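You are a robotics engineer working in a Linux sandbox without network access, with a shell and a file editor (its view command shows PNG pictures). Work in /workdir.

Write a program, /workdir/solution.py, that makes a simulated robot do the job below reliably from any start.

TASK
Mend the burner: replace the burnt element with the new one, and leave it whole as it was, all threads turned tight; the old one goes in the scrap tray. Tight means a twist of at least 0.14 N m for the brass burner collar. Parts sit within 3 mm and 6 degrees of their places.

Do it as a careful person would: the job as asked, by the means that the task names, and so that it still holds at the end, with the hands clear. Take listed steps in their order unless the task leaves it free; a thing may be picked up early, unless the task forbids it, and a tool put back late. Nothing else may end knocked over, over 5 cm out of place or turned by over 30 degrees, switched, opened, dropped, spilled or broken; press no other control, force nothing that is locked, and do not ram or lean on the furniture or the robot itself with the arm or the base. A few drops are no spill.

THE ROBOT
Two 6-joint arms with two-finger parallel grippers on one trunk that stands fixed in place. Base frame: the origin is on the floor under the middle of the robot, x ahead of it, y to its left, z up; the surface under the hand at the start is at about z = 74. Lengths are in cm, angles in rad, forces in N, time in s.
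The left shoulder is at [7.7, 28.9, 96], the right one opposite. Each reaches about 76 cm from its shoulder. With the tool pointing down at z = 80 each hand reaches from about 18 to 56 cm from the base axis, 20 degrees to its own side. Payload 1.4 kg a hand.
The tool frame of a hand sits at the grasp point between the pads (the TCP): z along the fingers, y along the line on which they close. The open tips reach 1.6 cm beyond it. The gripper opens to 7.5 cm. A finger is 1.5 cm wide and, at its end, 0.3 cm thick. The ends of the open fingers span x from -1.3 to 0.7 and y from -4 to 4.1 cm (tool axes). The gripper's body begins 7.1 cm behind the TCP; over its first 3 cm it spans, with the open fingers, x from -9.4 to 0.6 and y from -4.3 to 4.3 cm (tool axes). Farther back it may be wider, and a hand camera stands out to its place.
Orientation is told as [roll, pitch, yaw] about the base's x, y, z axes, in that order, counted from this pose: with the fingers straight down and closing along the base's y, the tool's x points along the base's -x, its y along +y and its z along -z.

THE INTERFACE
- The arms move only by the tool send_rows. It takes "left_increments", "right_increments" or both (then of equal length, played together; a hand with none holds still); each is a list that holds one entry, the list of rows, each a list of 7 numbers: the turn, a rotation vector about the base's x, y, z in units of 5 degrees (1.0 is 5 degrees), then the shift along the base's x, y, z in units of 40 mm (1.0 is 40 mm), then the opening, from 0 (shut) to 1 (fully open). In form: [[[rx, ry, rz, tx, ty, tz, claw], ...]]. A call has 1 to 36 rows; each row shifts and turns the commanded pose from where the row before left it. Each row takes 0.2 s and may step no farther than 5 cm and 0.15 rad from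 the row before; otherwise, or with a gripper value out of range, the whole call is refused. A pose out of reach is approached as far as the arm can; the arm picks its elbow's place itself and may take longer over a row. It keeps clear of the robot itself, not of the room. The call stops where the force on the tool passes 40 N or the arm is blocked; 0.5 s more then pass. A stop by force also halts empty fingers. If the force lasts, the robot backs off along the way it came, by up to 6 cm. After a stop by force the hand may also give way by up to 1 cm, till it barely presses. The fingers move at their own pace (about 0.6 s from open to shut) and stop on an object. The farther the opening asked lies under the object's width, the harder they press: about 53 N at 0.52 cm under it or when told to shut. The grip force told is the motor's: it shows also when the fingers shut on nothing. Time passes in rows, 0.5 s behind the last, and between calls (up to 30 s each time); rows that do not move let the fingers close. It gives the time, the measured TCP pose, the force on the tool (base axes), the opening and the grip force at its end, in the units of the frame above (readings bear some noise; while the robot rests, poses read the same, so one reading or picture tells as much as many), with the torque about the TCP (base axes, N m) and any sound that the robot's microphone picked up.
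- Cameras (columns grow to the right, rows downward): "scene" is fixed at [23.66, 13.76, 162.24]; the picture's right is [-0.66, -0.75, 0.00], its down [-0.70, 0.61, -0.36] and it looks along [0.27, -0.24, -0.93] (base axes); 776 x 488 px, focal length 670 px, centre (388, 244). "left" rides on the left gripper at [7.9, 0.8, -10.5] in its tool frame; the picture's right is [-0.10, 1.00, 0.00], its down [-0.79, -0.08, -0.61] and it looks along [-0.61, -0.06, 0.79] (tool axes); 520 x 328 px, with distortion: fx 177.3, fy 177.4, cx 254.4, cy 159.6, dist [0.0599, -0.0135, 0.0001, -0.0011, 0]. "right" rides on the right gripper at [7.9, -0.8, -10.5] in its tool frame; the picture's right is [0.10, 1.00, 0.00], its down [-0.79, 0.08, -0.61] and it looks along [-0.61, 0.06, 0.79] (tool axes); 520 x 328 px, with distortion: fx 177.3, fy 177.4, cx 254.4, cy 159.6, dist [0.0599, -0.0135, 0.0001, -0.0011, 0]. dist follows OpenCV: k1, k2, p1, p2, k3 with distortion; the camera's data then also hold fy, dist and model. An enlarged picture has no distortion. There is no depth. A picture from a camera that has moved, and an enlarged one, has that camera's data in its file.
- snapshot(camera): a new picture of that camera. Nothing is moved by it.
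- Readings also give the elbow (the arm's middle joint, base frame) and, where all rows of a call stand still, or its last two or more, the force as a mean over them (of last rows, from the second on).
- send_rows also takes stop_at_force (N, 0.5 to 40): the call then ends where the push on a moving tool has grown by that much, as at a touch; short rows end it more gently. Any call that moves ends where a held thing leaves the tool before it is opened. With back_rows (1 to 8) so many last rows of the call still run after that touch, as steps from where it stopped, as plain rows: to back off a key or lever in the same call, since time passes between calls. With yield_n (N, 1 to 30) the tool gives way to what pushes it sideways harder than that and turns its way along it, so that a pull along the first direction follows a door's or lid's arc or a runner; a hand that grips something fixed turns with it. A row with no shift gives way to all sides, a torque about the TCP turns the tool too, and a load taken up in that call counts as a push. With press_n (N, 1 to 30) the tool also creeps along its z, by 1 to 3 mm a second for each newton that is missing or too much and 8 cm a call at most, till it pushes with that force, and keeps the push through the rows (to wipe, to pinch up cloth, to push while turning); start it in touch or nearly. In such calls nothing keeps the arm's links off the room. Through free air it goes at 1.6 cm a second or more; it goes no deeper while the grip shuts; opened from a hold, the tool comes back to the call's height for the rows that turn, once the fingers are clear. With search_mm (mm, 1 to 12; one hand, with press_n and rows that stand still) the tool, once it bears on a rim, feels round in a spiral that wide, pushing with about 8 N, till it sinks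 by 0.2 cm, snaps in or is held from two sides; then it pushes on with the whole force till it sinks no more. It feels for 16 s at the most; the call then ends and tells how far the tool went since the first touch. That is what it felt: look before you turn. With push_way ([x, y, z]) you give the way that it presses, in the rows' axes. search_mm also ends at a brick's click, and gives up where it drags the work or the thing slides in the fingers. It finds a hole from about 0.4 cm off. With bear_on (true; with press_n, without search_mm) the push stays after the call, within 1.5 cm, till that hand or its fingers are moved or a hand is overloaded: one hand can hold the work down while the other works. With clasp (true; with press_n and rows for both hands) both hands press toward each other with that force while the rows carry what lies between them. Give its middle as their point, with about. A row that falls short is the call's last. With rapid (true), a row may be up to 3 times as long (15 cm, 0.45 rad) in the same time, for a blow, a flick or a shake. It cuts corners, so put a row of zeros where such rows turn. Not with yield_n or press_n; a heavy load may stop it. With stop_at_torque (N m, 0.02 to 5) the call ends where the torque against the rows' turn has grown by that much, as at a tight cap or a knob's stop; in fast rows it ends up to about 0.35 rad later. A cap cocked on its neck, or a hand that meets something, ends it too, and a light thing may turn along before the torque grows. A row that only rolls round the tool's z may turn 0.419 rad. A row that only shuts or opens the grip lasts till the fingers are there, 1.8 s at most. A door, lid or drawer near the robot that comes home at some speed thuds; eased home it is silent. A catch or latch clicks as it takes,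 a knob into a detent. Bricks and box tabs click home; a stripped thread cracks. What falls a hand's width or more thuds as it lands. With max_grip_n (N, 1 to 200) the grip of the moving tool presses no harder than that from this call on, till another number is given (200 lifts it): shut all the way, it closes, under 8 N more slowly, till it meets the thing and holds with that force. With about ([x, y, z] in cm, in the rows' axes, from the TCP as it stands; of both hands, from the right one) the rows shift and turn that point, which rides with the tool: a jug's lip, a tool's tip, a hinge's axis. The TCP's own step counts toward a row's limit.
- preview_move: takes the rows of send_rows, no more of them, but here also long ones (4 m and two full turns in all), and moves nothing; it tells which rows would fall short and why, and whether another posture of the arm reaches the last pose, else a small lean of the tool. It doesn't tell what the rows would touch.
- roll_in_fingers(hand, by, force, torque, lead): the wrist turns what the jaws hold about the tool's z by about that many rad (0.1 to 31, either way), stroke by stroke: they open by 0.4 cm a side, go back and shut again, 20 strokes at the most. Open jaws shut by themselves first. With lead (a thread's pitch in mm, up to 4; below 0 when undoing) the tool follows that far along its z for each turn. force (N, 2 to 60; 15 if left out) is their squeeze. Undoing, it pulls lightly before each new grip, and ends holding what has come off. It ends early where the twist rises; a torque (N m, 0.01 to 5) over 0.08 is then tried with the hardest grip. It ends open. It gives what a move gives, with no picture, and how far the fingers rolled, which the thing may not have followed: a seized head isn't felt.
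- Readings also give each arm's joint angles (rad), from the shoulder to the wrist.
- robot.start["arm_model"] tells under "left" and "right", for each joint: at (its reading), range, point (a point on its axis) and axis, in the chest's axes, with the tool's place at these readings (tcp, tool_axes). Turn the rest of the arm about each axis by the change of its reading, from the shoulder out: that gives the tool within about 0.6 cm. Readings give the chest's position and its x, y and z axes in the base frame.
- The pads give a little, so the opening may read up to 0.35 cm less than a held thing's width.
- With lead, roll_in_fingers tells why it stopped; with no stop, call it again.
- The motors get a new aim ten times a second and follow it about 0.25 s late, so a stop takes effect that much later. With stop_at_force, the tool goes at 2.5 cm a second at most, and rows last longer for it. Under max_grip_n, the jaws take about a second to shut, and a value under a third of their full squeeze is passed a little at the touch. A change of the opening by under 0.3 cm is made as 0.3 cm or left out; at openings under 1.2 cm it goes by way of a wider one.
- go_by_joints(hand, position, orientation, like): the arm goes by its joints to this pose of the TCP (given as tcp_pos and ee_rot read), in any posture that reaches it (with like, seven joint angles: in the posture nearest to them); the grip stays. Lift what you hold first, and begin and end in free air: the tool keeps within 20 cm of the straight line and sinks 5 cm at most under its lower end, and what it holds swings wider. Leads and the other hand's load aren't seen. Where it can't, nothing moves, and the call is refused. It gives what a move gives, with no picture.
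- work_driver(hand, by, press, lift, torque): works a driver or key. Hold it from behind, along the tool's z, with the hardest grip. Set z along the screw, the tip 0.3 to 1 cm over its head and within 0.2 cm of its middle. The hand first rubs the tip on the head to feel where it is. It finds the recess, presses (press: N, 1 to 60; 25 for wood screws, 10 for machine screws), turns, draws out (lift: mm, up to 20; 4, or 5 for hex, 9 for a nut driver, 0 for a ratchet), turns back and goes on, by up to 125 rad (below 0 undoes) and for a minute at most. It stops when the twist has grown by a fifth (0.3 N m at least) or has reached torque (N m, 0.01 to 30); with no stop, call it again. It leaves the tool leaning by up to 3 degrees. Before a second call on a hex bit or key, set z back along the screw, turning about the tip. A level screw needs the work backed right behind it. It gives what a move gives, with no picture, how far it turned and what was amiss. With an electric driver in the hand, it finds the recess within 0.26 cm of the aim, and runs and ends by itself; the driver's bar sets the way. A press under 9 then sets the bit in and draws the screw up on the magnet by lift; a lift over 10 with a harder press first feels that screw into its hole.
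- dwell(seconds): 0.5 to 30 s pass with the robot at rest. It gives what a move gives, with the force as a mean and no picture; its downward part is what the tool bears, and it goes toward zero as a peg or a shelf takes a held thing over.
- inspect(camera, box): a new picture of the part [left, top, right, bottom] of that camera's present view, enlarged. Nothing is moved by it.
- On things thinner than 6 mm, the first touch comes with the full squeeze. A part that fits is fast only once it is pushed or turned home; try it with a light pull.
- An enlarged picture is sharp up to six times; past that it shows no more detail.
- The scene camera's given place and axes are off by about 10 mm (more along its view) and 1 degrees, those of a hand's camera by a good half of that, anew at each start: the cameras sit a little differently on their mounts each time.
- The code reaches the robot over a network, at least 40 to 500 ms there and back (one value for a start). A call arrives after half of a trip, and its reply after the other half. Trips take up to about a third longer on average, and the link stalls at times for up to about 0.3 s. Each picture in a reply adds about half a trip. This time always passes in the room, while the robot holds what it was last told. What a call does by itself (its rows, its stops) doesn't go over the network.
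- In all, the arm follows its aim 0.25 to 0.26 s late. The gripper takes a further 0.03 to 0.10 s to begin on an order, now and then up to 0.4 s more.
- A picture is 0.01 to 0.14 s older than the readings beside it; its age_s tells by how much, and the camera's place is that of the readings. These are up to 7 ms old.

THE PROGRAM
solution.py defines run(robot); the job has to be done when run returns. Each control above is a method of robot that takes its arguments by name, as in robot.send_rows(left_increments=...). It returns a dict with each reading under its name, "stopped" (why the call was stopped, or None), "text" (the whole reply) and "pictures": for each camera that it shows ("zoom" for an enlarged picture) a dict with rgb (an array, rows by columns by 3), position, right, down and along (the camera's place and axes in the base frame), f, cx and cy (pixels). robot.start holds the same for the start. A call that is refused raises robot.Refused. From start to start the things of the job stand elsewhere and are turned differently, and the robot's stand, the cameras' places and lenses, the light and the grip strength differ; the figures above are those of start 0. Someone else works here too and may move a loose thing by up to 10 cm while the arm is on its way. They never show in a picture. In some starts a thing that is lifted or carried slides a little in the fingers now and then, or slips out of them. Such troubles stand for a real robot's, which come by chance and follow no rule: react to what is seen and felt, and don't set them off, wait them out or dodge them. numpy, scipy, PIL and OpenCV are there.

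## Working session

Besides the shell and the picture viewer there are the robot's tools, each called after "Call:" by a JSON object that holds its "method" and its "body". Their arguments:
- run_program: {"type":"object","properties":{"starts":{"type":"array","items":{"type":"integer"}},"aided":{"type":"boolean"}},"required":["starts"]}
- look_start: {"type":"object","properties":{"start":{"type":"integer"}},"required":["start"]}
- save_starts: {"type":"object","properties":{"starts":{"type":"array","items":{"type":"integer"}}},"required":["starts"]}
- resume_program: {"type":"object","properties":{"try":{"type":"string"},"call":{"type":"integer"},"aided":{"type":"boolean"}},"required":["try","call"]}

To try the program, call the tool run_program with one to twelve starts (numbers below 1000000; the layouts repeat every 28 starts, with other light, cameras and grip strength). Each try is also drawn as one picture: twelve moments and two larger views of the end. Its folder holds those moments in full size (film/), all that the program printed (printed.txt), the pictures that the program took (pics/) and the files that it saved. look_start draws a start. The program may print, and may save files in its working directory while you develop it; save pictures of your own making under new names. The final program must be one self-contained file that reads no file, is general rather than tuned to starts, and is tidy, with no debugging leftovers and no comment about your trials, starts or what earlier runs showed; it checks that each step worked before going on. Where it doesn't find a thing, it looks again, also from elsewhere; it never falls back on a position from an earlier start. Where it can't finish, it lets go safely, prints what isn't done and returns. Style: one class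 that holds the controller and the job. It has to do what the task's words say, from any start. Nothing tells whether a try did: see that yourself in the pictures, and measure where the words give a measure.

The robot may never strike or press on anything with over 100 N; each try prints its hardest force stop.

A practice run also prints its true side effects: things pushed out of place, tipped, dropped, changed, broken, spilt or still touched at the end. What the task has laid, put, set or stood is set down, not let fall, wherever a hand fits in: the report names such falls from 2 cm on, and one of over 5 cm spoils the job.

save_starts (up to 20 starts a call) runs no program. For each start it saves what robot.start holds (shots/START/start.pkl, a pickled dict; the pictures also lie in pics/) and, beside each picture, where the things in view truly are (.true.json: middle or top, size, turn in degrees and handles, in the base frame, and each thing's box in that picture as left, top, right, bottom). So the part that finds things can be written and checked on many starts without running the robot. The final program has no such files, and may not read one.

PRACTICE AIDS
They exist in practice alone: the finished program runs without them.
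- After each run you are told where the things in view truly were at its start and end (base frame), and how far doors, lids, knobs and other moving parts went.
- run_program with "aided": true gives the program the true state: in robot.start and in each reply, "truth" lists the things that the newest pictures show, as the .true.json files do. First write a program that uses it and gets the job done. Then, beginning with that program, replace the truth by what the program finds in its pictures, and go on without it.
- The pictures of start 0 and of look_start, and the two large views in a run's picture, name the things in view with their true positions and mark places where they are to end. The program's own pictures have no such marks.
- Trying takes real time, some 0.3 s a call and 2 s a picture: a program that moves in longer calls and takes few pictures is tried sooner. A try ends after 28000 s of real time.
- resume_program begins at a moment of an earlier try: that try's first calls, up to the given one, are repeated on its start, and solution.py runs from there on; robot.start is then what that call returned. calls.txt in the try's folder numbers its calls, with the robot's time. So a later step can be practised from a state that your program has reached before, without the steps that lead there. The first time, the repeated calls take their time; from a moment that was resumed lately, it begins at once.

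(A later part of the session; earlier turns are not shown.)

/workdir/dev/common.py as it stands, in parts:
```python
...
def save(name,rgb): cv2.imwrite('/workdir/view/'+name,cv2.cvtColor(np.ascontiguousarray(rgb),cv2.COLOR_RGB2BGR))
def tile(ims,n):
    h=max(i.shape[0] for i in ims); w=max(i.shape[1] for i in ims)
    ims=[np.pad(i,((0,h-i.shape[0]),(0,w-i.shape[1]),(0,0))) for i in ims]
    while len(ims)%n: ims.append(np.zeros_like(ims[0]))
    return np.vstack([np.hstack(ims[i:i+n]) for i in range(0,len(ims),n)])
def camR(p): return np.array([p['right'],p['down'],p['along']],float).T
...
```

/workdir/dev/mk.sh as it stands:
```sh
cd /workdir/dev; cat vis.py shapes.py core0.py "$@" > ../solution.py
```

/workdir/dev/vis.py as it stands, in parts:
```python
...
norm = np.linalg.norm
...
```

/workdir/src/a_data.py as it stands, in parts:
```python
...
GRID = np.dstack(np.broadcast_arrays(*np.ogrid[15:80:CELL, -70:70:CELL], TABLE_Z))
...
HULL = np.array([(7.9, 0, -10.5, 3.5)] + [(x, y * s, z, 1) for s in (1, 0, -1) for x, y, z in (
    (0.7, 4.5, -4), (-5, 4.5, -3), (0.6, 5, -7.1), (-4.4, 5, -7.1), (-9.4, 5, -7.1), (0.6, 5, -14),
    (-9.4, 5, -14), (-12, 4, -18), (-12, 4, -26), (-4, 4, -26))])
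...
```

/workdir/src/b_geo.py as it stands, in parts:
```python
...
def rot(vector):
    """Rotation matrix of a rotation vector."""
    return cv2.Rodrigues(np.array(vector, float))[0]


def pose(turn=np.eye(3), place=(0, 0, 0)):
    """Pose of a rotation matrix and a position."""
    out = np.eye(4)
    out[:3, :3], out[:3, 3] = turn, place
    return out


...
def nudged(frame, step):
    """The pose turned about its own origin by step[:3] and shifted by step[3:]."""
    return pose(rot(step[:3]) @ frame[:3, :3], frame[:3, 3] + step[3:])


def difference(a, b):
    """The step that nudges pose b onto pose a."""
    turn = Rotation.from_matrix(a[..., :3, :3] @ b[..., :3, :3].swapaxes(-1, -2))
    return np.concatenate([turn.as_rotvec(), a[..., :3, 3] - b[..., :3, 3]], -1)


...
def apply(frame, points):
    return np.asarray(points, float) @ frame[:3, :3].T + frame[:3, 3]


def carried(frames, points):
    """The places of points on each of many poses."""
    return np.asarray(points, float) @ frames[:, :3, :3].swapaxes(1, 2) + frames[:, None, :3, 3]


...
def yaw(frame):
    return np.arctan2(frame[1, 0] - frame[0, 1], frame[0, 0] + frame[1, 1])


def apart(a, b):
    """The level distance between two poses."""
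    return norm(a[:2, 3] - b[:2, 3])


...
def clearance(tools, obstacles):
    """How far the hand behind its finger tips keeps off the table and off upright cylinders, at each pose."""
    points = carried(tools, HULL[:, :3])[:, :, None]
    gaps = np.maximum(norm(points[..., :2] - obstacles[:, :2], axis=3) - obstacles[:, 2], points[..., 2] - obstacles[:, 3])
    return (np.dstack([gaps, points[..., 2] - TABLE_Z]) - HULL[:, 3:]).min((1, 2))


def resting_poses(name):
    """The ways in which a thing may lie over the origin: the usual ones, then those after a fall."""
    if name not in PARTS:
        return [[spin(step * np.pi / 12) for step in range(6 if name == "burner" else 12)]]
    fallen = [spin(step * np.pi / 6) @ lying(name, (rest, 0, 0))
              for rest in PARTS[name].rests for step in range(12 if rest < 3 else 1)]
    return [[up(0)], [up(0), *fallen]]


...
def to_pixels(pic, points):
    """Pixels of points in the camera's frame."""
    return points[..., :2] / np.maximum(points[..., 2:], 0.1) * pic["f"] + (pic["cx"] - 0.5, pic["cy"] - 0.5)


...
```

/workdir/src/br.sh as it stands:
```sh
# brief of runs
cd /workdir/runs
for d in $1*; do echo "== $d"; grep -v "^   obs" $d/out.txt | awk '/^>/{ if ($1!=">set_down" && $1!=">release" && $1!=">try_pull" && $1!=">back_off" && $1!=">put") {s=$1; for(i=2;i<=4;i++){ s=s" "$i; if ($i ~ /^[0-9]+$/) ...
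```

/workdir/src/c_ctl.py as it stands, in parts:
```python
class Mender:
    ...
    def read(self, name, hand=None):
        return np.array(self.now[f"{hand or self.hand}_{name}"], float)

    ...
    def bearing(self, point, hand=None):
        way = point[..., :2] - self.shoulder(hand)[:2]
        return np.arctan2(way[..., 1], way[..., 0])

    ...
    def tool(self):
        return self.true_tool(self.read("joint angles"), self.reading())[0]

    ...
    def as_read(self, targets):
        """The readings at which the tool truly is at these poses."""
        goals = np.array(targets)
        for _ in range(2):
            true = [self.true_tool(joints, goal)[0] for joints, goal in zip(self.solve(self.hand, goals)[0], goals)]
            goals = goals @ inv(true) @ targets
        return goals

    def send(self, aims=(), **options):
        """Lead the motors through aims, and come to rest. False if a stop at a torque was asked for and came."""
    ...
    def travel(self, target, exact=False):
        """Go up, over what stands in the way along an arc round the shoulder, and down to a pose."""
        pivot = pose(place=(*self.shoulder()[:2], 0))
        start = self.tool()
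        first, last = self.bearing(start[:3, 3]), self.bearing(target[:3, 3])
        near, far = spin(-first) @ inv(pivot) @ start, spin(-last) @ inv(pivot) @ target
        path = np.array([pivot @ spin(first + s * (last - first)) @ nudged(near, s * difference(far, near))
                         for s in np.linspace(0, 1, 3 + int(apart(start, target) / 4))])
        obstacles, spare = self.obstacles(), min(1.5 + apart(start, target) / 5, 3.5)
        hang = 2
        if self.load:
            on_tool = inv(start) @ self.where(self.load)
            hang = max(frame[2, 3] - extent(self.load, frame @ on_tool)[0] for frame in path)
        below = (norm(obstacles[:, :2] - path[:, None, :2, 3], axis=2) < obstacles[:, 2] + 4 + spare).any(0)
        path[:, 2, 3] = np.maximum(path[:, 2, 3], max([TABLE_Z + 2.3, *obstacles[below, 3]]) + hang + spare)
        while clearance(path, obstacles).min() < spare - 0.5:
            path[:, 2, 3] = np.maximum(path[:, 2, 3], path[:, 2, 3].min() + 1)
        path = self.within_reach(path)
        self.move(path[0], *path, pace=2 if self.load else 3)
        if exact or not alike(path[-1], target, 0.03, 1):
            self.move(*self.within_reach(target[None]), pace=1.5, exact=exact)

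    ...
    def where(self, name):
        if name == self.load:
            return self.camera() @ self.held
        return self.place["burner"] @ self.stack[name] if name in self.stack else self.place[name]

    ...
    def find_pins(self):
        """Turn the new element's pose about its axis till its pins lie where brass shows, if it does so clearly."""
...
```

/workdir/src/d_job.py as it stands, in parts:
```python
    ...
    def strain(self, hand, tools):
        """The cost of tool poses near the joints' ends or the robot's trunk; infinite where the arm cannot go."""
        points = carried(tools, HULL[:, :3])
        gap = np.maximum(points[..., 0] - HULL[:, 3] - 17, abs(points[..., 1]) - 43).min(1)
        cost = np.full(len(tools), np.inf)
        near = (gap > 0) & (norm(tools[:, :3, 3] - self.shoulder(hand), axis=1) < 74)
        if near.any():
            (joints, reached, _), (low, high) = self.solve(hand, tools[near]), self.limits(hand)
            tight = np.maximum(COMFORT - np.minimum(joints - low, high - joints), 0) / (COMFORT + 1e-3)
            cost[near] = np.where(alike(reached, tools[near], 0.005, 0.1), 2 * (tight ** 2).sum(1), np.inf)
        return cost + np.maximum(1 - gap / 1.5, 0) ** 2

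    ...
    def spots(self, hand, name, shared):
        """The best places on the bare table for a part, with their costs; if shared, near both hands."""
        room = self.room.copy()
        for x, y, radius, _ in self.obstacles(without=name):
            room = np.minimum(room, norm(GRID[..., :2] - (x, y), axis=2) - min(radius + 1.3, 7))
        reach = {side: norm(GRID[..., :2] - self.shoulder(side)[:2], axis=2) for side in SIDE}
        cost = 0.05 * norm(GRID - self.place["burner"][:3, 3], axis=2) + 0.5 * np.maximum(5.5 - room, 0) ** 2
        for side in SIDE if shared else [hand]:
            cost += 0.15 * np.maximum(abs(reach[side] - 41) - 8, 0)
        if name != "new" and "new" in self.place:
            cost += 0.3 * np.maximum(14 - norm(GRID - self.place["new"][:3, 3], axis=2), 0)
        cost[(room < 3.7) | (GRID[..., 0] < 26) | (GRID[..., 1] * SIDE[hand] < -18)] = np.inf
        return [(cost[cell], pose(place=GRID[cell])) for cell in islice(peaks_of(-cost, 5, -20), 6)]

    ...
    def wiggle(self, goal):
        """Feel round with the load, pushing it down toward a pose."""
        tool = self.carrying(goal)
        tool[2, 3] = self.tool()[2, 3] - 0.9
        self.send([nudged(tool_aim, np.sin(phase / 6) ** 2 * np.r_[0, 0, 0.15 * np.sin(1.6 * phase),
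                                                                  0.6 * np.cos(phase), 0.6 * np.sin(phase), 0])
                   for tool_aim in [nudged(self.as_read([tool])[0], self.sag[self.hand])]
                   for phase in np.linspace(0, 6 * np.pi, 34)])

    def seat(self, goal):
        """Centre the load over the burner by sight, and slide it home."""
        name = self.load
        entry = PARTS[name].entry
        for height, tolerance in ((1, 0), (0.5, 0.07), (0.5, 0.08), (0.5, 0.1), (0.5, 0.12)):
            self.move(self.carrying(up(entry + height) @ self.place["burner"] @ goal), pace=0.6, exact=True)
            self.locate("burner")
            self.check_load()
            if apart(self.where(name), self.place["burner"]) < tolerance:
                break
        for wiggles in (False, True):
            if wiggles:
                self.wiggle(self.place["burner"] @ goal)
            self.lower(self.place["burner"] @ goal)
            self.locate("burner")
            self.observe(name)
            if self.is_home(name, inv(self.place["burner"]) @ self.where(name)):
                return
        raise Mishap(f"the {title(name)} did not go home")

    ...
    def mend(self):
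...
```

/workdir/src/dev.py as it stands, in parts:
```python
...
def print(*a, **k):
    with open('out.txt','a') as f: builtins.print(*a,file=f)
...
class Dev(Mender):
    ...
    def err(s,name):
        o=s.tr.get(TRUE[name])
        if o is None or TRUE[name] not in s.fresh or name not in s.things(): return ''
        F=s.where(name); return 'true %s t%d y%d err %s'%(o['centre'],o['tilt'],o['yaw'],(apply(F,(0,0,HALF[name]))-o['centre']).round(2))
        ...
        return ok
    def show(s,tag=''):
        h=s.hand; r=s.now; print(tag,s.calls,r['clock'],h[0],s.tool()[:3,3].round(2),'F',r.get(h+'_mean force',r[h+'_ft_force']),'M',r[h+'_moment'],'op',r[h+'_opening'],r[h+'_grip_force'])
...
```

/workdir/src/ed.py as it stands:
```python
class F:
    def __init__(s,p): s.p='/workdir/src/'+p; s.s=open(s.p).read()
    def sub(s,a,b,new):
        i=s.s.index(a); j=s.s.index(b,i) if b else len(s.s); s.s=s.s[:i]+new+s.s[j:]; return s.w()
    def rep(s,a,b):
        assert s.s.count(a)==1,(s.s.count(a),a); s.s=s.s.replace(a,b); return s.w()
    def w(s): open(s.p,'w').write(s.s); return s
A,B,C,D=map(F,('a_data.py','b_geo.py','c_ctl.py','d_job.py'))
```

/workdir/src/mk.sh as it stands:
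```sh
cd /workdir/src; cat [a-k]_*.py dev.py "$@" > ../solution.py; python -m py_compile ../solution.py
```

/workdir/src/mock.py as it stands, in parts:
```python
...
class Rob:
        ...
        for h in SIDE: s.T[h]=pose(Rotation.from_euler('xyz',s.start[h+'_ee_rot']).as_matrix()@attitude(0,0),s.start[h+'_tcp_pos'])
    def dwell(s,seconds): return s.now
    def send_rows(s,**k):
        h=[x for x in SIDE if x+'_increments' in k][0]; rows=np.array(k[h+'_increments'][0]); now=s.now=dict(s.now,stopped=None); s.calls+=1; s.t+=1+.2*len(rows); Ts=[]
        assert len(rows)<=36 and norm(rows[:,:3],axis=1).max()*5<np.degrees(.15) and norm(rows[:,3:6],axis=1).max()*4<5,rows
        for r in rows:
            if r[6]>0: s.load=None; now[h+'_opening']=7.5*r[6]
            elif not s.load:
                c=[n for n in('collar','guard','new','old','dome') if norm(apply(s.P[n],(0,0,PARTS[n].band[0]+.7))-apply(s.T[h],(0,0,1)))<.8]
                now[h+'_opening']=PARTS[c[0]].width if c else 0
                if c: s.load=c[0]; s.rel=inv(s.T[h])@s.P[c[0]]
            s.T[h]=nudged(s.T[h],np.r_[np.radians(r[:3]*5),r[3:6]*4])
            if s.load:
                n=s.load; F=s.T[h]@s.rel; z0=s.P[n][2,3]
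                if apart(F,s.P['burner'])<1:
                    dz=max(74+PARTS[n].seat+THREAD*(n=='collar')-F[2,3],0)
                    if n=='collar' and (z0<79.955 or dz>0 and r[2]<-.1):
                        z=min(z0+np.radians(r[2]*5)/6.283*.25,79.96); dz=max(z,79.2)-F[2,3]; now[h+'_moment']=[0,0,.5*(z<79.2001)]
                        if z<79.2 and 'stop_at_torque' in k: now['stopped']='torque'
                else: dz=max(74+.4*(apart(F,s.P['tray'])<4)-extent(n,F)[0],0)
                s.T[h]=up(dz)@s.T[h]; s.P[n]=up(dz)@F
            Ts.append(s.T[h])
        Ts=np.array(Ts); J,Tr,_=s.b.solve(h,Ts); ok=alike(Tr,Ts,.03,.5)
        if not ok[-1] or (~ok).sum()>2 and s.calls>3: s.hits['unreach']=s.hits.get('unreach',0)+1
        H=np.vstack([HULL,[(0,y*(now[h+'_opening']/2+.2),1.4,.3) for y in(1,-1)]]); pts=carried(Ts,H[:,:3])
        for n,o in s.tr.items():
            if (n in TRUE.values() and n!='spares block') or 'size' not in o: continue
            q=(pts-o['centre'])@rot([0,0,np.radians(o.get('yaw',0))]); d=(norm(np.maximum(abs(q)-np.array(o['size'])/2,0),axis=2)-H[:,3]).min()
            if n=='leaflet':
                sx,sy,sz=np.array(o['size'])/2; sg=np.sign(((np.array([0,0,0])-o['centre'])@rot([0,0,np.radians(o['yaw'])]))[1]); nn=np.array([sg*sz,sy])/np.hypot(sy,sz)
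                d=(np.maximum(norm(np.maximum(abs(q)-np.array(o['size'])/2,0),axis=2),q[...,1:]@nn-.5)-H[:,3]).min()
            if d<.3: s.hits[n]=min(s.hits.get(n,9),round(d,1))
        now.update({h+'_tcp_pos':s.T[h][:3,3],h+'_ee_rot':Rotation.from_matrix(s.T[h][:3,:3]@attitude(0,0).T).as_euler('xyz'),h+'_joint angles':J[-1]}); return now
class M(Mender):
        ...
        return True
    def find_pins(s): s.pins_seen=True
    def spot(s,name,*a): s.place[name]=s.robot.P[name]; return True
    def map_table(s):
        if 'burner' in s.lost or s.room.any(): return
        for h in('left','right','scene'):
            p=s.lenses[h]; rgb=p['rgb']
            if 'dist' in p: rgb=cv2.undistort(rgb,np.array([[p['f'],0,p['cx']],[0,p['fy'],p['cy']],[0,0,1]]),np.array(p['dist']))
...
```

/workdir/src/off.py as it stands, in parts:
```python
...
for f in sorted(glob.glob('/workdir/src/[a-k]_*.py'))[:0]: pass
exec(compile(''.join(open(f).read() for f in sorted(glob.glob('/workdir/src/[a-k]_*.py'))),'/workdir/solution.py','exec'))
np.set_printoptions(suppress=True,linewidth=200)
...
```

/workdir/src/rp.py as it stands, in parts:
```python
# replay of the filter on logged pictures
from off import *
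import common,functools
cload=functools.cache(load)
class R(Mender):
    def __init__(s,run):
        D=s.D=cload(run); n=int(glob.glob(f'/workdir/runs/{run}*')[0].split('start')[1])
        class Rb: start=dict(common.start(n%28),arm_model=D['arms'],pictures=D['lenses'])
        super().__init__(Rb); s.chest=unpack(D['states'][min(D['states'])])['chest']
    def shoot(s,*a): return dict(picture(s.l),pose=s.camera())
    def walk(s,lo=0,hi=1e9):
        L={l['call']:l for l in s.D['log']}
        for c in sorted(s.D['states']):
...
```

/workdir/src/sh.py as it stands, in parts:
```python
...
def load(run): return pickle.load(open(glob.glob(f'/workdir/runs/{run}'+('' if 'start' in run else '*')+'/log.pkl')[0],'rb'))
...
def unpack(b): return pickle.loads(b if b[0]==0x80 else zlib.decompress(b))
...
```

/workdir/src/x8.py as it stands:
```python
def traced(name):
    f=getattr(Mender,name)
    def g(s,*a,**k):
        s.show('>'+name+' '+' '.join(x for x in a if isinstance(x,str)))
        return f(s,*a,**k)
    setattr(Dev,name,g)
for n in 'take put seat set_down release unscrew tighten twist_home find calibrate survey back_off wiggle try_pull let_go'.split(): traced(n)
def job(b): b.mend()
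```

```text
    o=s.tr.get(TRUE[name])
            ~~^^^^^^^^^^^^
  File "/workdir/solution.py", line 1474, in achieve
    class Dev(Mender):
    
  File "/workdir/solution.py", line 1363, in bring
    """Screw the collar down till it stops. True once it is on its seat and bears the twist."""
        ^^^^^^^^^^^^^^^^^
  File "/workdir/solution.py", line 1345, in put
    for _ in range(3):
  File "/workdir/src/mock.py", line 60, in release
    super().release(support)
    ~~~~~~~~~~~~~~~^^^^^^^^^
  File "/workdir/solution.py", line 1320, in release
    if not options:
TypeError: Mender.rise() got an unexpected keyword argument 'pace'
Traceback (most recent call last):
  File "/workdir/src/mock.py", line 65, in <module>
    t=time.time(); r=Rob(n); r.b=b=M(r); b.notes=[]; b.mend()
                                                     ~~~~~~^^
  File "/workdir/solution.py", line 1506, in mend
    o=s.tr.get(TRUE[name])
            ~~^^^^^^^^^^^^
  File "/workdir/solution.py", line 1474, in achieve
    class Dev(Mender):
    
  File "/workdir/solution.py", line 1363, in bring
    """Screw the collar down till it stops. True once it is on its seat and bears the twist."""
        ^^^^^^^^^^^^^^^^^
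  File "/workdir/solution.py", line 1345, in put
    for _ in range(3):
  File "/workdir/src/mock.py", line 60, in release
    super().release(support)
    ~~~~~~~~~~~~~~~^^^^^^^^^
  File "/workdir/solution.py", line 1320, in release
    if not options:
TypeError: Mender.rise() got an unexpected keyword argument 'pace'
Traceback (most recent call last):
  File "/workdir/src/mock.py", line 65, in <module>
    t=time.time(); r=Rob(n); r.b=b=M(r); b.notes=[]; b.mend()
                                                     ~~~~~~^^
  File "/workdir/solution.py", line 1506, in mend
    o=s.tr.get(TRUE[name])
            ~~^^^^^^^^^^^^
  File "/workdir/solution.py", line 1474, in achieve
    class Dev(Mender):
    
  File "/workdir/solution.py", line 1363, in bring
    """Screw the collar down till it stops. True once it is on its seat and bears the twist."""
        ^^^^^^^^^^^^^^^^^
  File "/workdir/solution.py", line 1345, in put
    for _ in range(3):
  File "/workdir/src/mock.py", line 60, in release
    super().release(support)
    ~~~~~~~~~~~~~~~^^^^^^^^^
  File "/workdir/solution.py", line 1320, in release
    if not options:
TypeError: Mender.rise() got an unexpected keyword argument 'pace'
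Traceback (most recent call last):
  File "/workdir/src/mock.py", line 65, in <module>
    t=time.time(); r=Rob(n); r.b=b=M(r); b.notes=[]; b.mend()
                                                     ~~~~~~^^
  File "/workdir/solution.py", line 1506, in mend
    o=s.tr.get(TRUE[name])
            ~~^^^^^^^^^^^^
  File "/workdir/solution.py", line 1474, in achieve
    class Dev(Mender):
    
  File "/workdir/solution.py", line 1363, in bring
    """Screw the collar down till it stops. True once it is on its seat and bears the twist."""
        ^^^^^^^^^^^^^^^^^
  File "/workdir/solution.py", line 1345, in put
    for _ in range(3):
  File "/workdir/src/mock.py", line 60, in release
    super().release(support)
    ~~~~~~~~~~~~~~~^^^^^^^^^
  File "/workdir/solution.py", line 1320, in release
    if not options:
TypeError: Mender.rise() got an unexpected keyword argument 'pace'
Traceback (most recent call last):
  File "/workdir/src/mock.py", line 65, in <module>
    t=time.time(); r=Rob(n); r.b=b=M(r); b.notes=[]; b.mend()
                                                     ~~~~~~^^
  File "/workdir/solution.py", line 1506, in mend
    o=s.tr.get(TRUE[name])
            ~~^^^^^^^^^^^^
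  File "/workdir/solution.py", line 1474, in achieve
    class Dev(Mender):
    
  File "/workdir/solution.py", line 1363, in bring
    """Screw the collar down till it stops. True once it is on its seat and bears the twist."""
        ^^^^^^^^^^^^^^^^^
  File "/workdir/solution.py", line 1345, in put
    for _ in range(3):
  File "/workdir/src/mock.py", line 60, in release
    super().release(support)
    ~~~~~~~~~~~~~~~^^^^^^^^^
  File "/workdir/solution.py", line 1320, in release
    if not options:
TypeError: Mender.rise() got an unexpected keyword argument 'pace'
Traceback (most recent call last):
  File "/workdir/src/mock.py", line 65, in <module>
    t=time.time(); r=Rob(n); r.b=b=M(r); b.notes=[]; b.mend()
                                                     ~~~~~~^^
  File "/workdir/solution.py", line 1506, in mend
    o=s.tr.get(TRUE[name])
            ~~^^^^^^^^^^^^
  File "/workdir/solution.py", line 1474, in achieve
    class Dev(Mender):
    
  File "/workdir/solution.py", line 1363, in bring
    """Screw the collar down till it stops. True once it is on its seat and bears the twist."""
        ^^^^^^^^^^^^^^^^^
  File "/workdir/solution.py", line 1345, in put
    for _ in range(3):
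  File "/workdir/src/mock.py", line 60, in release
    super().release(support)
    ~~~~~~~~~~~~~~~^^^^^^^^^
  File "/workdir/solution.py", line 1320, in release
    if not options:
TypeError: Mender.rise() got an unexpected keyword argument 'pace'
Traceback (most recent call last):
  File "/workdir/src/mock.py", line 65, in <module>
    t=time.time(); r=Rob(n); r.b=b=M(r); b.notes=[]; b.mend()
                                                     ~~~~~~^^
  File "/workdir/solution.py", line 1506, in mend
    o=s.tr.get(TRUE[name])
            ~~^^^^^^^^^^^^
  File "/workdir/solution.py", line 1474, in achieve
    class Dev(Mender):
    
  File "/workdir/solution.py", line 1363, in bring
    """Screw the collar down till it stops. True once it is on its seat and bears the twist."""
        ^^^^^^^^^^^^^^^^^
  File "/workdir/solution.py", line 1345, in put
    for _ in range(3):
  File "/workdir/src/mock.py", line 60, in release
    super().release(support)
    ~~~~~~~~~~~~~~~^^^^^^^^^
  File "/workdir/solution.py", line 1320, in release
    if not options:
TypeError: Mender.rise() got an unexpected keyword argument 'pace'
Traceback (most recent call last):
  File "/workdir/src/mock.py", line 65, in <module>
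    t=time.time(); r=Rob(n); r.b=b=M(r); b.notes=[]; b.mend()
                                                     ~~~~~~^^
  File "/workdir/solution.py", line 1506, in mend
    o=s.tr.get(TRUE[name])
            ~~^^^^^^^^^^^^
  File "/workdir/solution.py", line 1474, in achieve
    class Dev(Mender):
    
  File "/workdir/solution.py", line 1363, in bring
    """Screw the collar down till it stops. True once it is on its seat and bears the twist."""
        ^^^^^^^^^^^^^^^^^
  File "/workdir/solution.py", line 1345, in put
    for _ in range(3):
  File "/workdir/src/mock.py", line 60, in release
    super().release(support)
    ~~~~~~~~~~~~~~~^^^^^^^^^
  File "/workdir/solution.py", line 1320, in release
    if not options:
TypeError: Mender.rise() got an unexpected keyword argument 'pace'
Traceback (most recent call last):
  File "/workdir/src/mock.py", line 65, in <module>
    t=time.time(); r=Rob(n); r.b=b=M(r); b.notes=[]; b.mend()
                                                     ~~~~~~^^
  File "/workdir/solution.py", line 1506, in mend
    o=s.tr.get(TRUE[name])
            ~~^^^^^^^^^^^^
  File "/workdir/solution.py", line 1474, in achieve
    class Dev(Mender):
    
  File "/workdir/solution.py", line 1363, in bring
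    """Screw the collar down till it stops. True once it is on its seat and bears the twist."""
        ^^^^^^^^^^^^^^^^^
  File "/workdir/solution.py", line 1345, in put
    for _ in range(3):
  File "/workdir/src/mock.py", line 60, in release
    super().release(support)
    ~~~~~~~~~~~~~~~^^^^^^^^^
  File "/workdir/solution.py", line 1320, in release
    if not options:
TypeError: Mender.rise() got an unexpected keyword argument 'pace'
Traceback (most recent call last):
  File "/workdir/src/mock.py", line 65, in <module>
    t=time.time(); r=Rob(n); r.b=b=M(r); b.notes=[]; b.mend()
                                                     ~~~~~~^^
  File "/workdir/solution.py", line 1506, in mend
    o=s.tr.get(TRUE[name])
            ~~^^^^^^^^^^^^
  File "/workdir/solution.py", line 1474, in achieve
    class Dev(Mender):
    
  File "/workdir/solution.py", line 1363, in bring
    """Screw the collar down till it stops. True once it is on its seat and bears the twist."""
        ^^^^^^^^^^^^^^^^^
  File "/workdir/solution.py", line 1345, in put
    for _ in range(3):
  File "/workdir/src/mock.py", line 60, in release
    super().release(support)
    ~~~~~~~~~~~~~~~^^^^^^^^^
  File "/workdir/solution.py", line 1320, in release
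    if not options:
TypeError: Mender.rise() got an unexpected keyword argument 'pace'
real	0m25.767s
user	0m48.397s
sys	0m2.375s
```

```bash
cd /workdir/src; sed -i -E 's/(self\.rise\(.*), pace=0\.8\)/\1)/' d_job.py; sed -i "s#'/workdir/solution.py','exec'#'/tmp/all.py','exec'#; s#^for f in sorted.*#open('/tmp/all.py','w').write(''.join(open(f).read() for f in sorted(glob.glob('/workdir/src/[a-k]_*.py'))))#" off.py
cat > all28.sh <<'E'
cd /workdir/src; python mock.py 0 > /tmp/m0.txt 2>&1 || { tail -8 /tmp/m0.txt; exit; }
seq 0 27 | OMP_NUM_THREADS=1 xargs -P 2 -n 1 python mock.py > /tmp/m.txt 2>&1
grep -v '^[0-9]' /tmp/m.txt | sort | uniq -c | sort -rn | head -8 | cut -c1-200; grep '^[0-9]' /tmp/m.txt | sort -n | sed -E 's/ pics.*cpu [0-9]+//; s/\}.*/}/; s/ \{\}//; s/calls /c/' | tr '\n' ';' | cut -c1-1500
E
sh all28.sh
```

```text
    224 Trying again: the new element did not go home.
     28 Giving up: a step failed again and again. Not done: plug in the new element; put back the guard ring and the dish; put on the collar; tighten the collar; put on the dome.
0 t714 c199;1 t709 c199 {'spares block': np.float64(0.1)};2 t722 c203 {'spares block': np.float64(0.2)};3 t725 c203;4 t721 c203;5 t715 c199;6 t730 c205;7 t736 c205;8 t730 c203;9 t761 c209;10 t731 c203;11 t709 c199;12 t717 c199;13 t727 c203;14 t732 c203 {'leaflet': np.float64(-1.0), 'spares block': np.float64(-0.3)};15 t728 c203 {'leaflet': np.float64(0.0)};16 t707 c196;17 t730 c203 {'spares block': np.float64(0.2)};18 t750 c208;19 t729 c203;20 t764 c210 {'unreach': 1};21 t709 c199;22 t725 c203;23 t720 c201;24 t726 c202 {'spares block': np.float64(0.2)};25 t733 c205;26 t730 c203 {'spares block': np.float64(0.2)};27 t725 c203;
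```

```bash
cd /workdir/src; cat > /tmp/e.py <<'E'
import sys; sys.path.insert(0,'/workdir/src')
from ed import *
M=F('mock.py')
M.rep("    def dwell","        s.cmd=dict(s.T)\n    def dwell")
M.rep("s.T[h]=nudged(s.T[h],np.r_","s.cmd[h]=s.T[h]=nudged(s.cmd[h],np.r_")
M.rep("        Ts=np.array(Ts);","        if now['stopped']: s.cmd[h]=s.T[h]\n        Ts=np.array(Ts);")
M.rep("s.hits[n]=min(s.hits.get(n,9),round(d,1))","s.hits[n[:6]]=min(s.hits.get(n[:6],(9,)),(float(round(d,1)),s.b.done,s.calls))").rep("if d<.3:","if d<.05:")
E
python /tmp/e.py; sh all28.sh
```

```text
     28 The burner is mended.
0 t684 c205;1 t681 c205;2 t679 c205;3 t679 c205;4 t683 c205;5 t682 c205;6 t676 c205;7 t692 c205;8 t684 c205;9 t723 c212;10 t683 c205;11 t674 c205;12 t682 c205;13 t687 c205;14 t709 c205 {'leafle': (-1.0, 3, 78)};15 t680 c205 {'leafle': (-0.3, 5, 105)};16 t676 c202;17 t684 c205;18 t709 c210;19 t684 c205;20 t721 c212;21 t680 c205;22 t679 c205;23 t675 c205;24 t688 c203;25 t678 c205;26 t680 c205;27 t676 c205;
```

```bash
cd /workdir/src; grep -E '^(14|15) ' /tmp/m.txt | cut -c1-330; cat > /tmp/q.py <<'E'
import sys; sys.path.insert(0,'/workdir/src')
from mock import *
for n,c in ((14,78),(15,105)):
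    r=Rob(n); r.b=b=M(r); b.notes=[]; f=r.send_rows
    def g(**k):
        o=f(**k)
        if abs(r.calls-c)<=1: print(r.calls,b.tool()[:3,3].round(1),b.read('ee_rot').round(2),b.load)
        return o
    r.send_rows=g; b.mend(); print(r.tr['leaflet'],r.P['burner'][:2,3])
E
python /tmp/q.py
```

```text
14 t709 calls 205 pics 125 cpu 9 {'leafle': (-1.0, 3, 78)} dome>r (37,-41) l0.35 h0.0 | scr r l0.25 -1.2..1.2 | collar>r (36,-51) l0.25 h0.1 | guard>r (32,-33) l0.28 h-0.5 | old>r t l0.83 h-0.4 | new>r b l0.58 h-0.4
15 t680 calls 205 pics 125 cpu 7 {'leafle': (-0.3, 5, 105)} dome>r (38,-23) l0.35 h0.1 | scr r l0.25 -1.2..1.2 | collar>r (35,-7) l0.25 h0.0 | guard>r (36,3) l0.28 h-0.0 | old>r t l0.45 h0.1 | new>r b l0.70 h-0.7
77 [ 36.4 -51.4  76.8] [-0.   -0.25 -0.5 ] None
78 [ 36.6 -51.5  83.6] [-0.   -0.26 -0.5 ] None
79 [46.3 -6.5 88.5] [-0.   -0.27  0.53] None
The burner is mended.
{'name': 'leaflet', 'centre': [59.4, -24.7, 87.3], 'size': [42.0, 19.3, 26.5], 'yaw': -130.0, 'tilt': 0, 'foot_top_z': [74.0, 100.5], 'box': [197, 98, 401, 326]} [46.6 -6.4]
104 [47.1  7.6 76.3] [-0.   -0.46  0.82] None
105 [47.3  7.7 80.6] [-0.   -0.47  0.82] None
106 [ 58.1 -46.9  84.5] [ 0.   -0.7   0.22] None
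The burner is mended.
{'name': 'leaflet', 'centre': [69.6, -12.6, 87.3], 'size': [42.0, 19.3, 26.5], 'yaw': -99.0, 'tilt': 0, 'foot_top_z': [74.0, 100.5], 'box': [44, 90, 345, 365]} [ 45.9 -13. ]
```

```bash
cd /workdir/src; grep '>release' ../runs/024_start14/out.txt | cut -c1-70; cat > room.py <<'E'
from rp import *
# the bare-table map of runs, drawn into the scene picture
ims=[]
for run in sys.argv[1:]:
    D=load(run); st=unpack(D['states'][max(D['states'])]); p=D['lenses']['scene']; im=p['rgb'].copy(); C=pose(common.camR(p),p['position'])
    px=to_pixels(p,apply(inv(C),GRID)).astype(int)
    for lo,col in ((0,(0,120,255)),(3.7,(0,255,0))):
        for q in px[::2,::2][st['room'][::2,::2]>lo]: cv2.circle(im,tuple(map(int,q)),1,col,-1)
    for n,F in st['place'].items(): cv2.putText(im,n,tuple(map(int,to_pixels(p,apply(inv(C),F[:3,3])))),0,.5,(255,0,255),2)
    ims.append(im)
save('a.png',tile(ims,2))
E
python room.py 024_start14 024_start37
```

```text
>release table 47 69.2 r [34.72  1.07 79.75] F [0.3, -0.8, 2.0] M [0.0
>release table 125 212.9 r [41.59  7.58 76.59] F [-1.3, -1.0, 0.0] M [
>release table 150 249.3 r [26.85 -4.93 76.09] F [-1.9, -1.1, 5.2] M [
>release tray 189 303.7 l [59.81  7.21 77.36] F [1.4, -0.4, 1.5] M [0.
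>release burner 225 338.6 l [46.33 -7.31 82.06] F [1.4, -0.1, 2.1] M [
```

View /workdir/view/a.png

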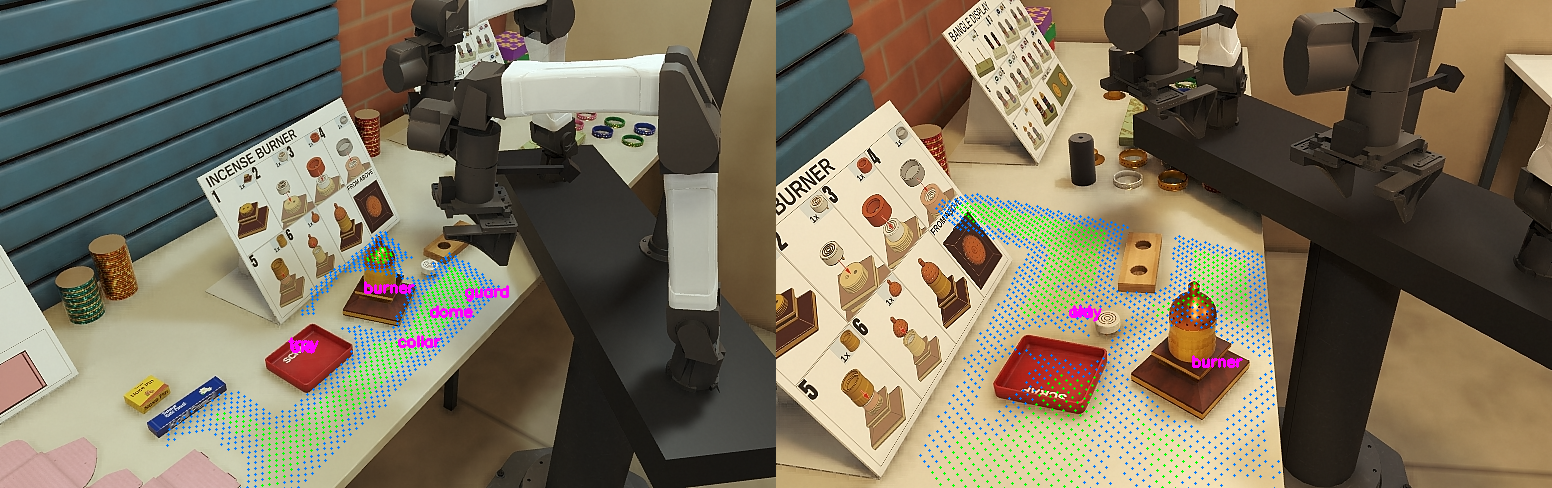

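```bash
cd /workdir/src; cat > /tmp/e.py <<'E'
import sys; sys.path.insert(0,'/workdir/src')
from ed import *
C.sub('        """Go up, over what stands','        obstacles, spare =','''        """Go up, across over what stands in the way and past the trunk, and down to a pose."""
        start = self.tool()
        near, far = (pose(rot([0, 0, -self.bearing(end[:3, 3])]) @ end[:3, :3], end[:3, 3]) for end in (start, target))
        path = [nudged(near, s * difference(far, near)) for s in np.linspace(0, 1, 3 + int(apart(start, target) / 4))]
        path = np.array([nudged(frame, (0, 0, self.bearing(frame[:3, 3]), 0, 0, 0)) for frame in path])
        path[1:-1, 0, 3] += np.maximum(1.5 - off_trunk(path[1:-1]), 0)
''')
B.rep('''def resting_poses''','''def off_trunk(tools):
    """How far the hand keeps off the robot's trunk, at each pose."""
    points = carried(tools, HULL[:, :3])
    return np.maximum(points[..., 0] - HULL[:, 3] - 17, abs(points[..., 1]) - 43).min(1)


def resting_poses''')
D.sub('''        points = carried(tools, HULL[:, :3])
        gap = np.maximum(points''','        near = (gap > 0)','''        gap, cost = off_trunk(tools), np.full(len(tools), np.inf)
''')
D.rep('''        if name != "new" and "new" in self.place:''','''        cost += 0.1 * np.maximum(GRID[..., 0] - max(self.place["burner"][0, 3], 40), 0)
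        if name != "new" and "new" in self.place:''')
D.sub('        self.send([nudged(tool_aim','    def seat','''        aim, phase = nudged(self.as_read([tool])[0], self.sag[self.hand]), np.linspace(0, 6 * np.pi, 34)
        circles = np.c_[0 * phase, 0 * phase, 0.15 * np.sin(1.6 * phase), 0.6 * np.cos(phase), 0.6 * np.sin(phase)]
        self.send([nudged(aim, step) for step in circles * np.sin(phase / 6)[:, None] ** 2])

''')
V=F('dev.py')
V.rep("    def show(","""    def find_pins(s):
        super().find_pins(); s.log[-1]['name']='pins'; print('   pins',s.calls,s.pins_seen,np.round(s.pinfo,1),'y%.0f'%np.degrees(yaw(s.where('new'))),s.err('new'))
    def push(s,*t,**k):
        r=super().push(*t,**k); d=difference(t[-1],s.tool())
        print('   mv',s.calls,'~'*(k.get('shake',0)>0),s.tool()[:3,3].round(1),'miss',d[3:].round(2),'%.3f'%norm(d[:3]),'sag',s.sag[s.hand][3:].round(2),s.now[s.hand+'_ft_force']); return r
    def show(""")
E
python /tmp/e.py; sed -i 's/grep -v "^   obs"/grep -v "^   \\(obs\\|mv\\)"/' br.sh; sh all28.sh; sh mk.sh x8.py
```

```text
     28 The burner is mended.
0 t684 c205;1 t680 c205;2 t681 c205;3 t676 c205;4 t678 c205;5 t685 c205;6 t679 c205;7 t691 c205;8 t685 c205;9 t723 c212;10 t681 c205;11 t680 c205;12 t683 c205;13 t687 c205;14 t708 c205;15 t681 c205;16 t676 c202;17 t683 c205;18 t709 c210;19 t685 c205;20 t714 c212;21 t676 c205;22 t684 c205;23 t685 c205;24 t688 c203;25 t680 c205 {'spares': (-0.3, 3, 88)};26 t680 c205;27 t677 c205;
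```

Call:
{"method": "run_program", "body": {"starts": [8,14,37,2], "aided": true}}

```text
start 8: the program ran to its end; ended at 151 s after 91 calls; force stops 0; side effects: none; picture: runs/026_start8/film.png
truly, at the start (base frame, cm): incense burner middle [47.6, -9.1, 77.1], turned -83.0 degrees; new element middle [65.1, -28.7, 75.2], turned -127.0 degrees; pierced copper dome middle [47.6, -9.1, 86.5], turned -83.0 degrees; brass burner collar middle [47.6, -9.1, 81.7], turned -83.0 degrees; scrap tray top [41.9, 10.8, 74.4], turned -45.0 degrees; scrap tray middle [41.9, 10.8, 75.1], turned -45.0 degrees; pink mailer right inner wall middle [19.8, 27.0, 74.1], turned to 0.0 degrees (shut 90.0, open 0.0); kohl pencil box middle [33.8, 30.3, 74.8], turned -48.0 degrees; pink mailer right wall top middle [17.4, 29.4, 74.1], turned to 0.0 degrees (shut 90.0, open 0.0); pink mailer right outer wall middle [14.9, 31.9, 74.1], turned to -0.0 degrees (shut 90.0, open 0.0); nose pin box middle [37.1, 37.1, 74.9], turned -41.0 degrees; pink mailer right back ear middle [20.3, 38.7, 74.1], turned to 0.0 degrees (shut 90.0, open 0.0)
truly, at the end (base frame, cm): incense burner middle [47.6, -9.1, 77.1], turned -83.0 degrees; new element middle [65.1, -28.7, 75.2], turned -127.0 degrees; pierced copper dome middle [47.7, -9.1, 86.5], turned -78.0 degrees; brass burner collar middle [47.6, -9.1, 81.7], turned -83.0 degrees; scrap tray top [41.9, 10.8, 74.4], turned -45.0 degrees; kohl pencil box middle [33.8, 30.3, 74.8], turned -48.0 degrees; nose pin box middle [37.1, 37.1, 74.9], turned -41.0 degrees; pink mailer right back ear middle [20.3, 38.7, 74.1], turned to 0.0 degrees (shut 90.0, open 0.0); pink mailer right lid wing middle [25.9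, 45.6, 74.1], turned to 0.0 degrees (shut 90.0, open 0.0); pink mailer right inner wall middle [19.8, 27.0, 74.1], turned to 0.0 degrees (shut 90.0, open 0.0); pink mailer right wall top middle [17.4, 29.4, 74.1], turned to 0.0 degrees (shut 90.0, open 0.0); pink mailer right outer wall middle [14.9, 31.9, 74.1], turned to -0.0 degrees (shut 90.0, open 0.0); pink mailer lid middle [18.1, 53.4, 74.1], turned to -0.0 degrees (shut 90.0, open 0.0); pink mailer back wall middle [12.0, 47.3, 74.1], turned to -0.0 degrees (shut 90.0, open 0.0); scrap tray middle [41.9, 10.8, 75.1], turned -45.0 degrees; pink mailer tuck flap middle [23.9, 59.3, 74.1], turned to -0.0 degrees (shut 90.0, open 0.0)
truly, parts that move: pink mailer right inner wall turns from 90 (shut) to 0 (open) degrees: 0 at the start, 0 to 0 on the way, 0 at the end; pink mailer right wall top turns from 90 (shut) to 0 (open) degrees: 0 at the start, 0 to 0 on the way, 0 at the end; pink mailer right outer wall turns from 90 (shut) to 0 (open) degrees: -0 at the start, -0 to -0 on the way, -0 at the end; pink mailer right back ear turns from 90 (shut) to 0 (open) degrees: 0 at the start, 0 to 0 on the way, 0 at the end; pink mailer right lid wing turns from 90 (shut) to 0 (open) degrees: 0 at the start, 0 to 0 on the way, 0 at the end; pink mailer lid turns from 90 (shut) to 0 (open) degrees: -0 at the start, -0 to -0 on the way, -0 at the end; pink mailer back wall turns from 90 (shut) to 0 (open) degrees: -0 at the start, -0 to -0 on the way, -0 at the end; pink mailer tuck flap turns from 90 (shut) to 0 (open) degrees: -0 at the start, -0 to -0 on the way, -0 at the end

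start 14: the program ran to its end; ended at 760 s after 434 calls; force stops 0; side effects: none; picture: runs/026_start14/film.png
truly, at the start (base frame, cm): incense burner middle [46.6, -6.4, 77.1], turned -115.0 degrees; new element middle [35.6, -14.4, 75.2], turned 114.0 degrees; pierced copper dome middle [46.6, -6.4, 86.5], turned -115.0 degrees; brass burner collar middle [46.6, -6.4, 81.7], turned -115.0 degrees; scrap tray top [60.3, 7.6, 74.4], turned -135.0 degrees; spares block middle [28.8, -23.9, 74.8], turned -135.0 degrees; leaflet middle [59.4, -24.7, 87.3], turned -130.0 degrees; scrap tray middle [60.3, 7.6, 75.1], turned -135.0 degrees
truly, at the end (base frame, cm): incense burner middle [46.2, -7.9, 77.1], turned -144.0 degrees; new element middle [46.2, -7.9, 80.4], turned 36.0 degrees; pierced copper dome middle [46.3, -7.9, 86.5], turned -146.0 degrees; brass burner collar middle [46.2, -7.9, 81.7], turned -16.0 degrees; burnt element middle [59.8, 8.0, 75.6], turned -90.0 degrees; scrap tray top [60.3, 7.6, 74.4], turned -135.0 degrees; spares block middle [28.8, -23.9, 74.8], turned -135.0 degrees; leaflet middle [59.4, -24.7, 87.3], turned -130.0 degrees; velvet roll middle [19.6, -53.1, 78.6], turned 45.0 degrees; glass bangle pack middle [53.0, -58.7, 80.5], turned 145.0 degrees; brass knob middle [13.4, -59.3, 75.3], turned 45.0 degrees; glass bangle pack middle [49.5, -66.5, 78.2], turned 95.0 degrees
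truly, parts that move: pink mailer right inner wall turns from 90 (shut) to 0 (open) degrees: 0 at the start, 0 to 0 on the way, 0 at the end; pink mailer right wall top turns from 90 (shut) to 0 (open) degrees: 0 at the start, 0 to 0 on the way, 0 at the end; pink mailer right outer wall turns from 90 (shut) to 0 (open) degrees: -0 at the start, -0 to -0 on the way, -0 at the end; pink mailer right back ear turns from 90 (shut) to 0 (open) degrees: 0 at the start, 0 to 0 on the way, 0 at the end; pink mailer right front ear turns from 90 (shut) to 0 (open) degrees: -0 at the start, -0 to -0 on the way, -0 at the end

start 37: the program ran to its end; ended at 740 s after 386 calls; force stops 0; side effects: none; picture: runs/026_start37/film.png
truly, at the start (base frame, cm): incense burner middle [46.4, 6.3, 77.1], turned -167.0 degrees; new element middle [49.4, -7.7, 75.2], turned -139.0 degrees; pierced copper dome middle [46.4, 6.3, 86.5], turned -167.0 degrees; brass burner collar middle [46.4, 6.3, 81.7], turned -167.0 degrees; scrap tray top [60.4, -4.8, 74.4], turned -55.0 degrees; spares block middle [35.9, -16.8, 74.8], turned -135.0 degrees; gold stone bangle middle [14.3, -33.7, 74.8], turned 45.0 degrees; red stone bangle middle [8.2, -27.6, 74.6], turned 45.0 degrees; white stone bangle middle [20.5, -39.9, 74.6], turned 45.0 degrees; velvet roll middle [26.6, -46.0, 78.6], turned 45.0 degrees; scrap tray middle [60.4, -4.8, 75.1], turned -55.0 degrees; white stone bangle middle [8.1, -40.0, 74.6], turned 45.0 degrees; gold stone bangle middle [14.3, -46.1, 74.8], turned 45.0 degrees
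truly, at the end (base frame, cm): incense burner middle [45.9, 6.2, 77.1], turned 179.0 degrees; new element middle [45.9, 6.1, 80.4], turned 179.0 degrees; pierced copper dome middle [45.9, 6.1, 86.5], turned -167.0 degrees; brass burner collar middle [45.9, 6.2, 81.7], turned -100.0 degrees; burnt element middle [60.9, -4.4, 75.6], turned -160.0 degrees; scrap tray top [60.4, -4.8, 74.4], turned -55.0 degrees; velvet roll middle [26.6, -46.0, 78.6], turned 45.0 degrees; white stone bangle middle [20.5, -39.9, 74.6], turned 45.0 degrees; spares block middle [35.9, -16.8, 74.8], turned -135.0 degrees; gold stone bangle middle [14.3, -33.7, 74.8], turned 45.0 degrees; brass knob middle [20.4, -52.3, 75.3], turned 45.0 degrees; gold stone bangle middle [14.3, -46.1, 74.8], turned 45.0 degrees; red stone bangle middle [8.2, -27.6, 74.6], turned 45.0 degrees; white stone bangle middle [8.1, -40.0, 74.6], turned 45.0 degrees; glass bangle pack middle [60.1, -51.6, 80.5], turned 145.0 degrees; glass bangle pack middle [49.5, -63.7, 79.5], turned 45.0 degrees

start 2: the program ran to its end; ended at 651 s after 347 calls; force stops 0; side effects: none; picture: runs/026_start2/film.png
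truly, at the start (base frame, cm): incense burner middle [42.6, -12.0, 77.1], turned -82.0 degrees; new element middle [54.0, -21.4, 75.2], turned -139.0 degrees; pierced copper dome middle [42.6, -12.0, 86.5], turned -82.0 degrees; brass burner collar middle [42.6, -12.0, 81.7], turned -82.0 degrees; scrap tray top [42.3, 13.0, 74.4], turned -90.0 degrees; spares block middle [42.3, -31.5, 74.8], turned -90.0 degrees; scrap tray middle [42.3, 13.0, 75.1], turned -90.0 degrees; kohl pencil box middle [50.3, 32.5, 74.8], turned -93.0 degrees; pink mailer right inner wall middle [38.1, 40.1, 74.1], turned to 0.0 degrees (shut 90.0, open 0.0)
truly, at the end (base frame, cm): incense burner middle [42.6, -12.1, 77.1], turned -85.0 degrees; pierced copper dome middle [42.6, -12.1, 86.5], turned -85.0 degrees; brass burner collar middle [42.6, -12.1, 81.7], turned 42.0 degrees; burnt element middle [43.0, 13.5, 75.6], turned -75.0 degrees; scrap tray top [42.3, 13.0, 74.4], turned -90.0 degrees; pink mailer right inner wall middle [38.1, 40.1, 74.1], turned to 0.0 degrees (shut 90.0, open 0.0); spares block middle [42.3, -31.5, 74.8], turned -90.0 degrees; pink mailer right wall top middle [38.1, 43.5, 74.1], turned to 0.0 degrees (shut 90.0, open 0.0); pink mailer right front ear middle [29.4, 48.0, 74.1], turned to -0.0 degrees (shut 90.0, open 0.0); pink mailer right outer wall middle [38.1, 47.0, 74.1], turned to -0.0 degrees (shut 90.0, open 0.0); kohl pencil box middle [50.3, 32.5, 74.8], turned -93.0 degrees; pink mailer right back ear middle [46.7, 48.0, 74.1], turned to 0.0 degrees (shut 90.0, open 0.0); scrap tray middle [42.3, 13.0, 75.1], turned -90.0 degrees; red stone bangle middle [30.3, -58.7, 74.6], turned 90.0 degrees; gold stone bangle middle [39.0, -58.7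, 74.8], turned 90.0 degrees; nose pin box middle [57.5, 35.0, 74.9], turned -86.0 degrees
truly, parts that move: pink mailer right inner wall turns from 90 (shut) to 0 (open) degrees: 0 at the start, 0 to 0 on the way, 0 at the end; pink mailer right wall top turns from 90 (shut) to 0 (open) degrees: 0 at the start, 0 to 0 on the way, 0 at the end; pink mailer right front ear turns from 90 (shut) to 0 (open) degrees: -0 at the start, -0 to -0 on the way, -0 at the end; pink mailer right outer wall turns from 90 (shut) to 0 (open) degrees: -0 at the start, -0 to -0 on the way, -0 at the end; pink mailer right back ear turns from 90 (shut) to 0 (open) degrees: 0 at the start, 0 to 0 on the way, 0 at the end; pink mailer front wall turns from 90 (shut) to 0 (open) degrees: 0 at the start, 0 to 0 on the way, 0 at the end; pink mailer right lid wing turns from 90 (shut) to 0 (open) degrees: 0 at the start, 0 to 0 on the way, 0 at the end
```

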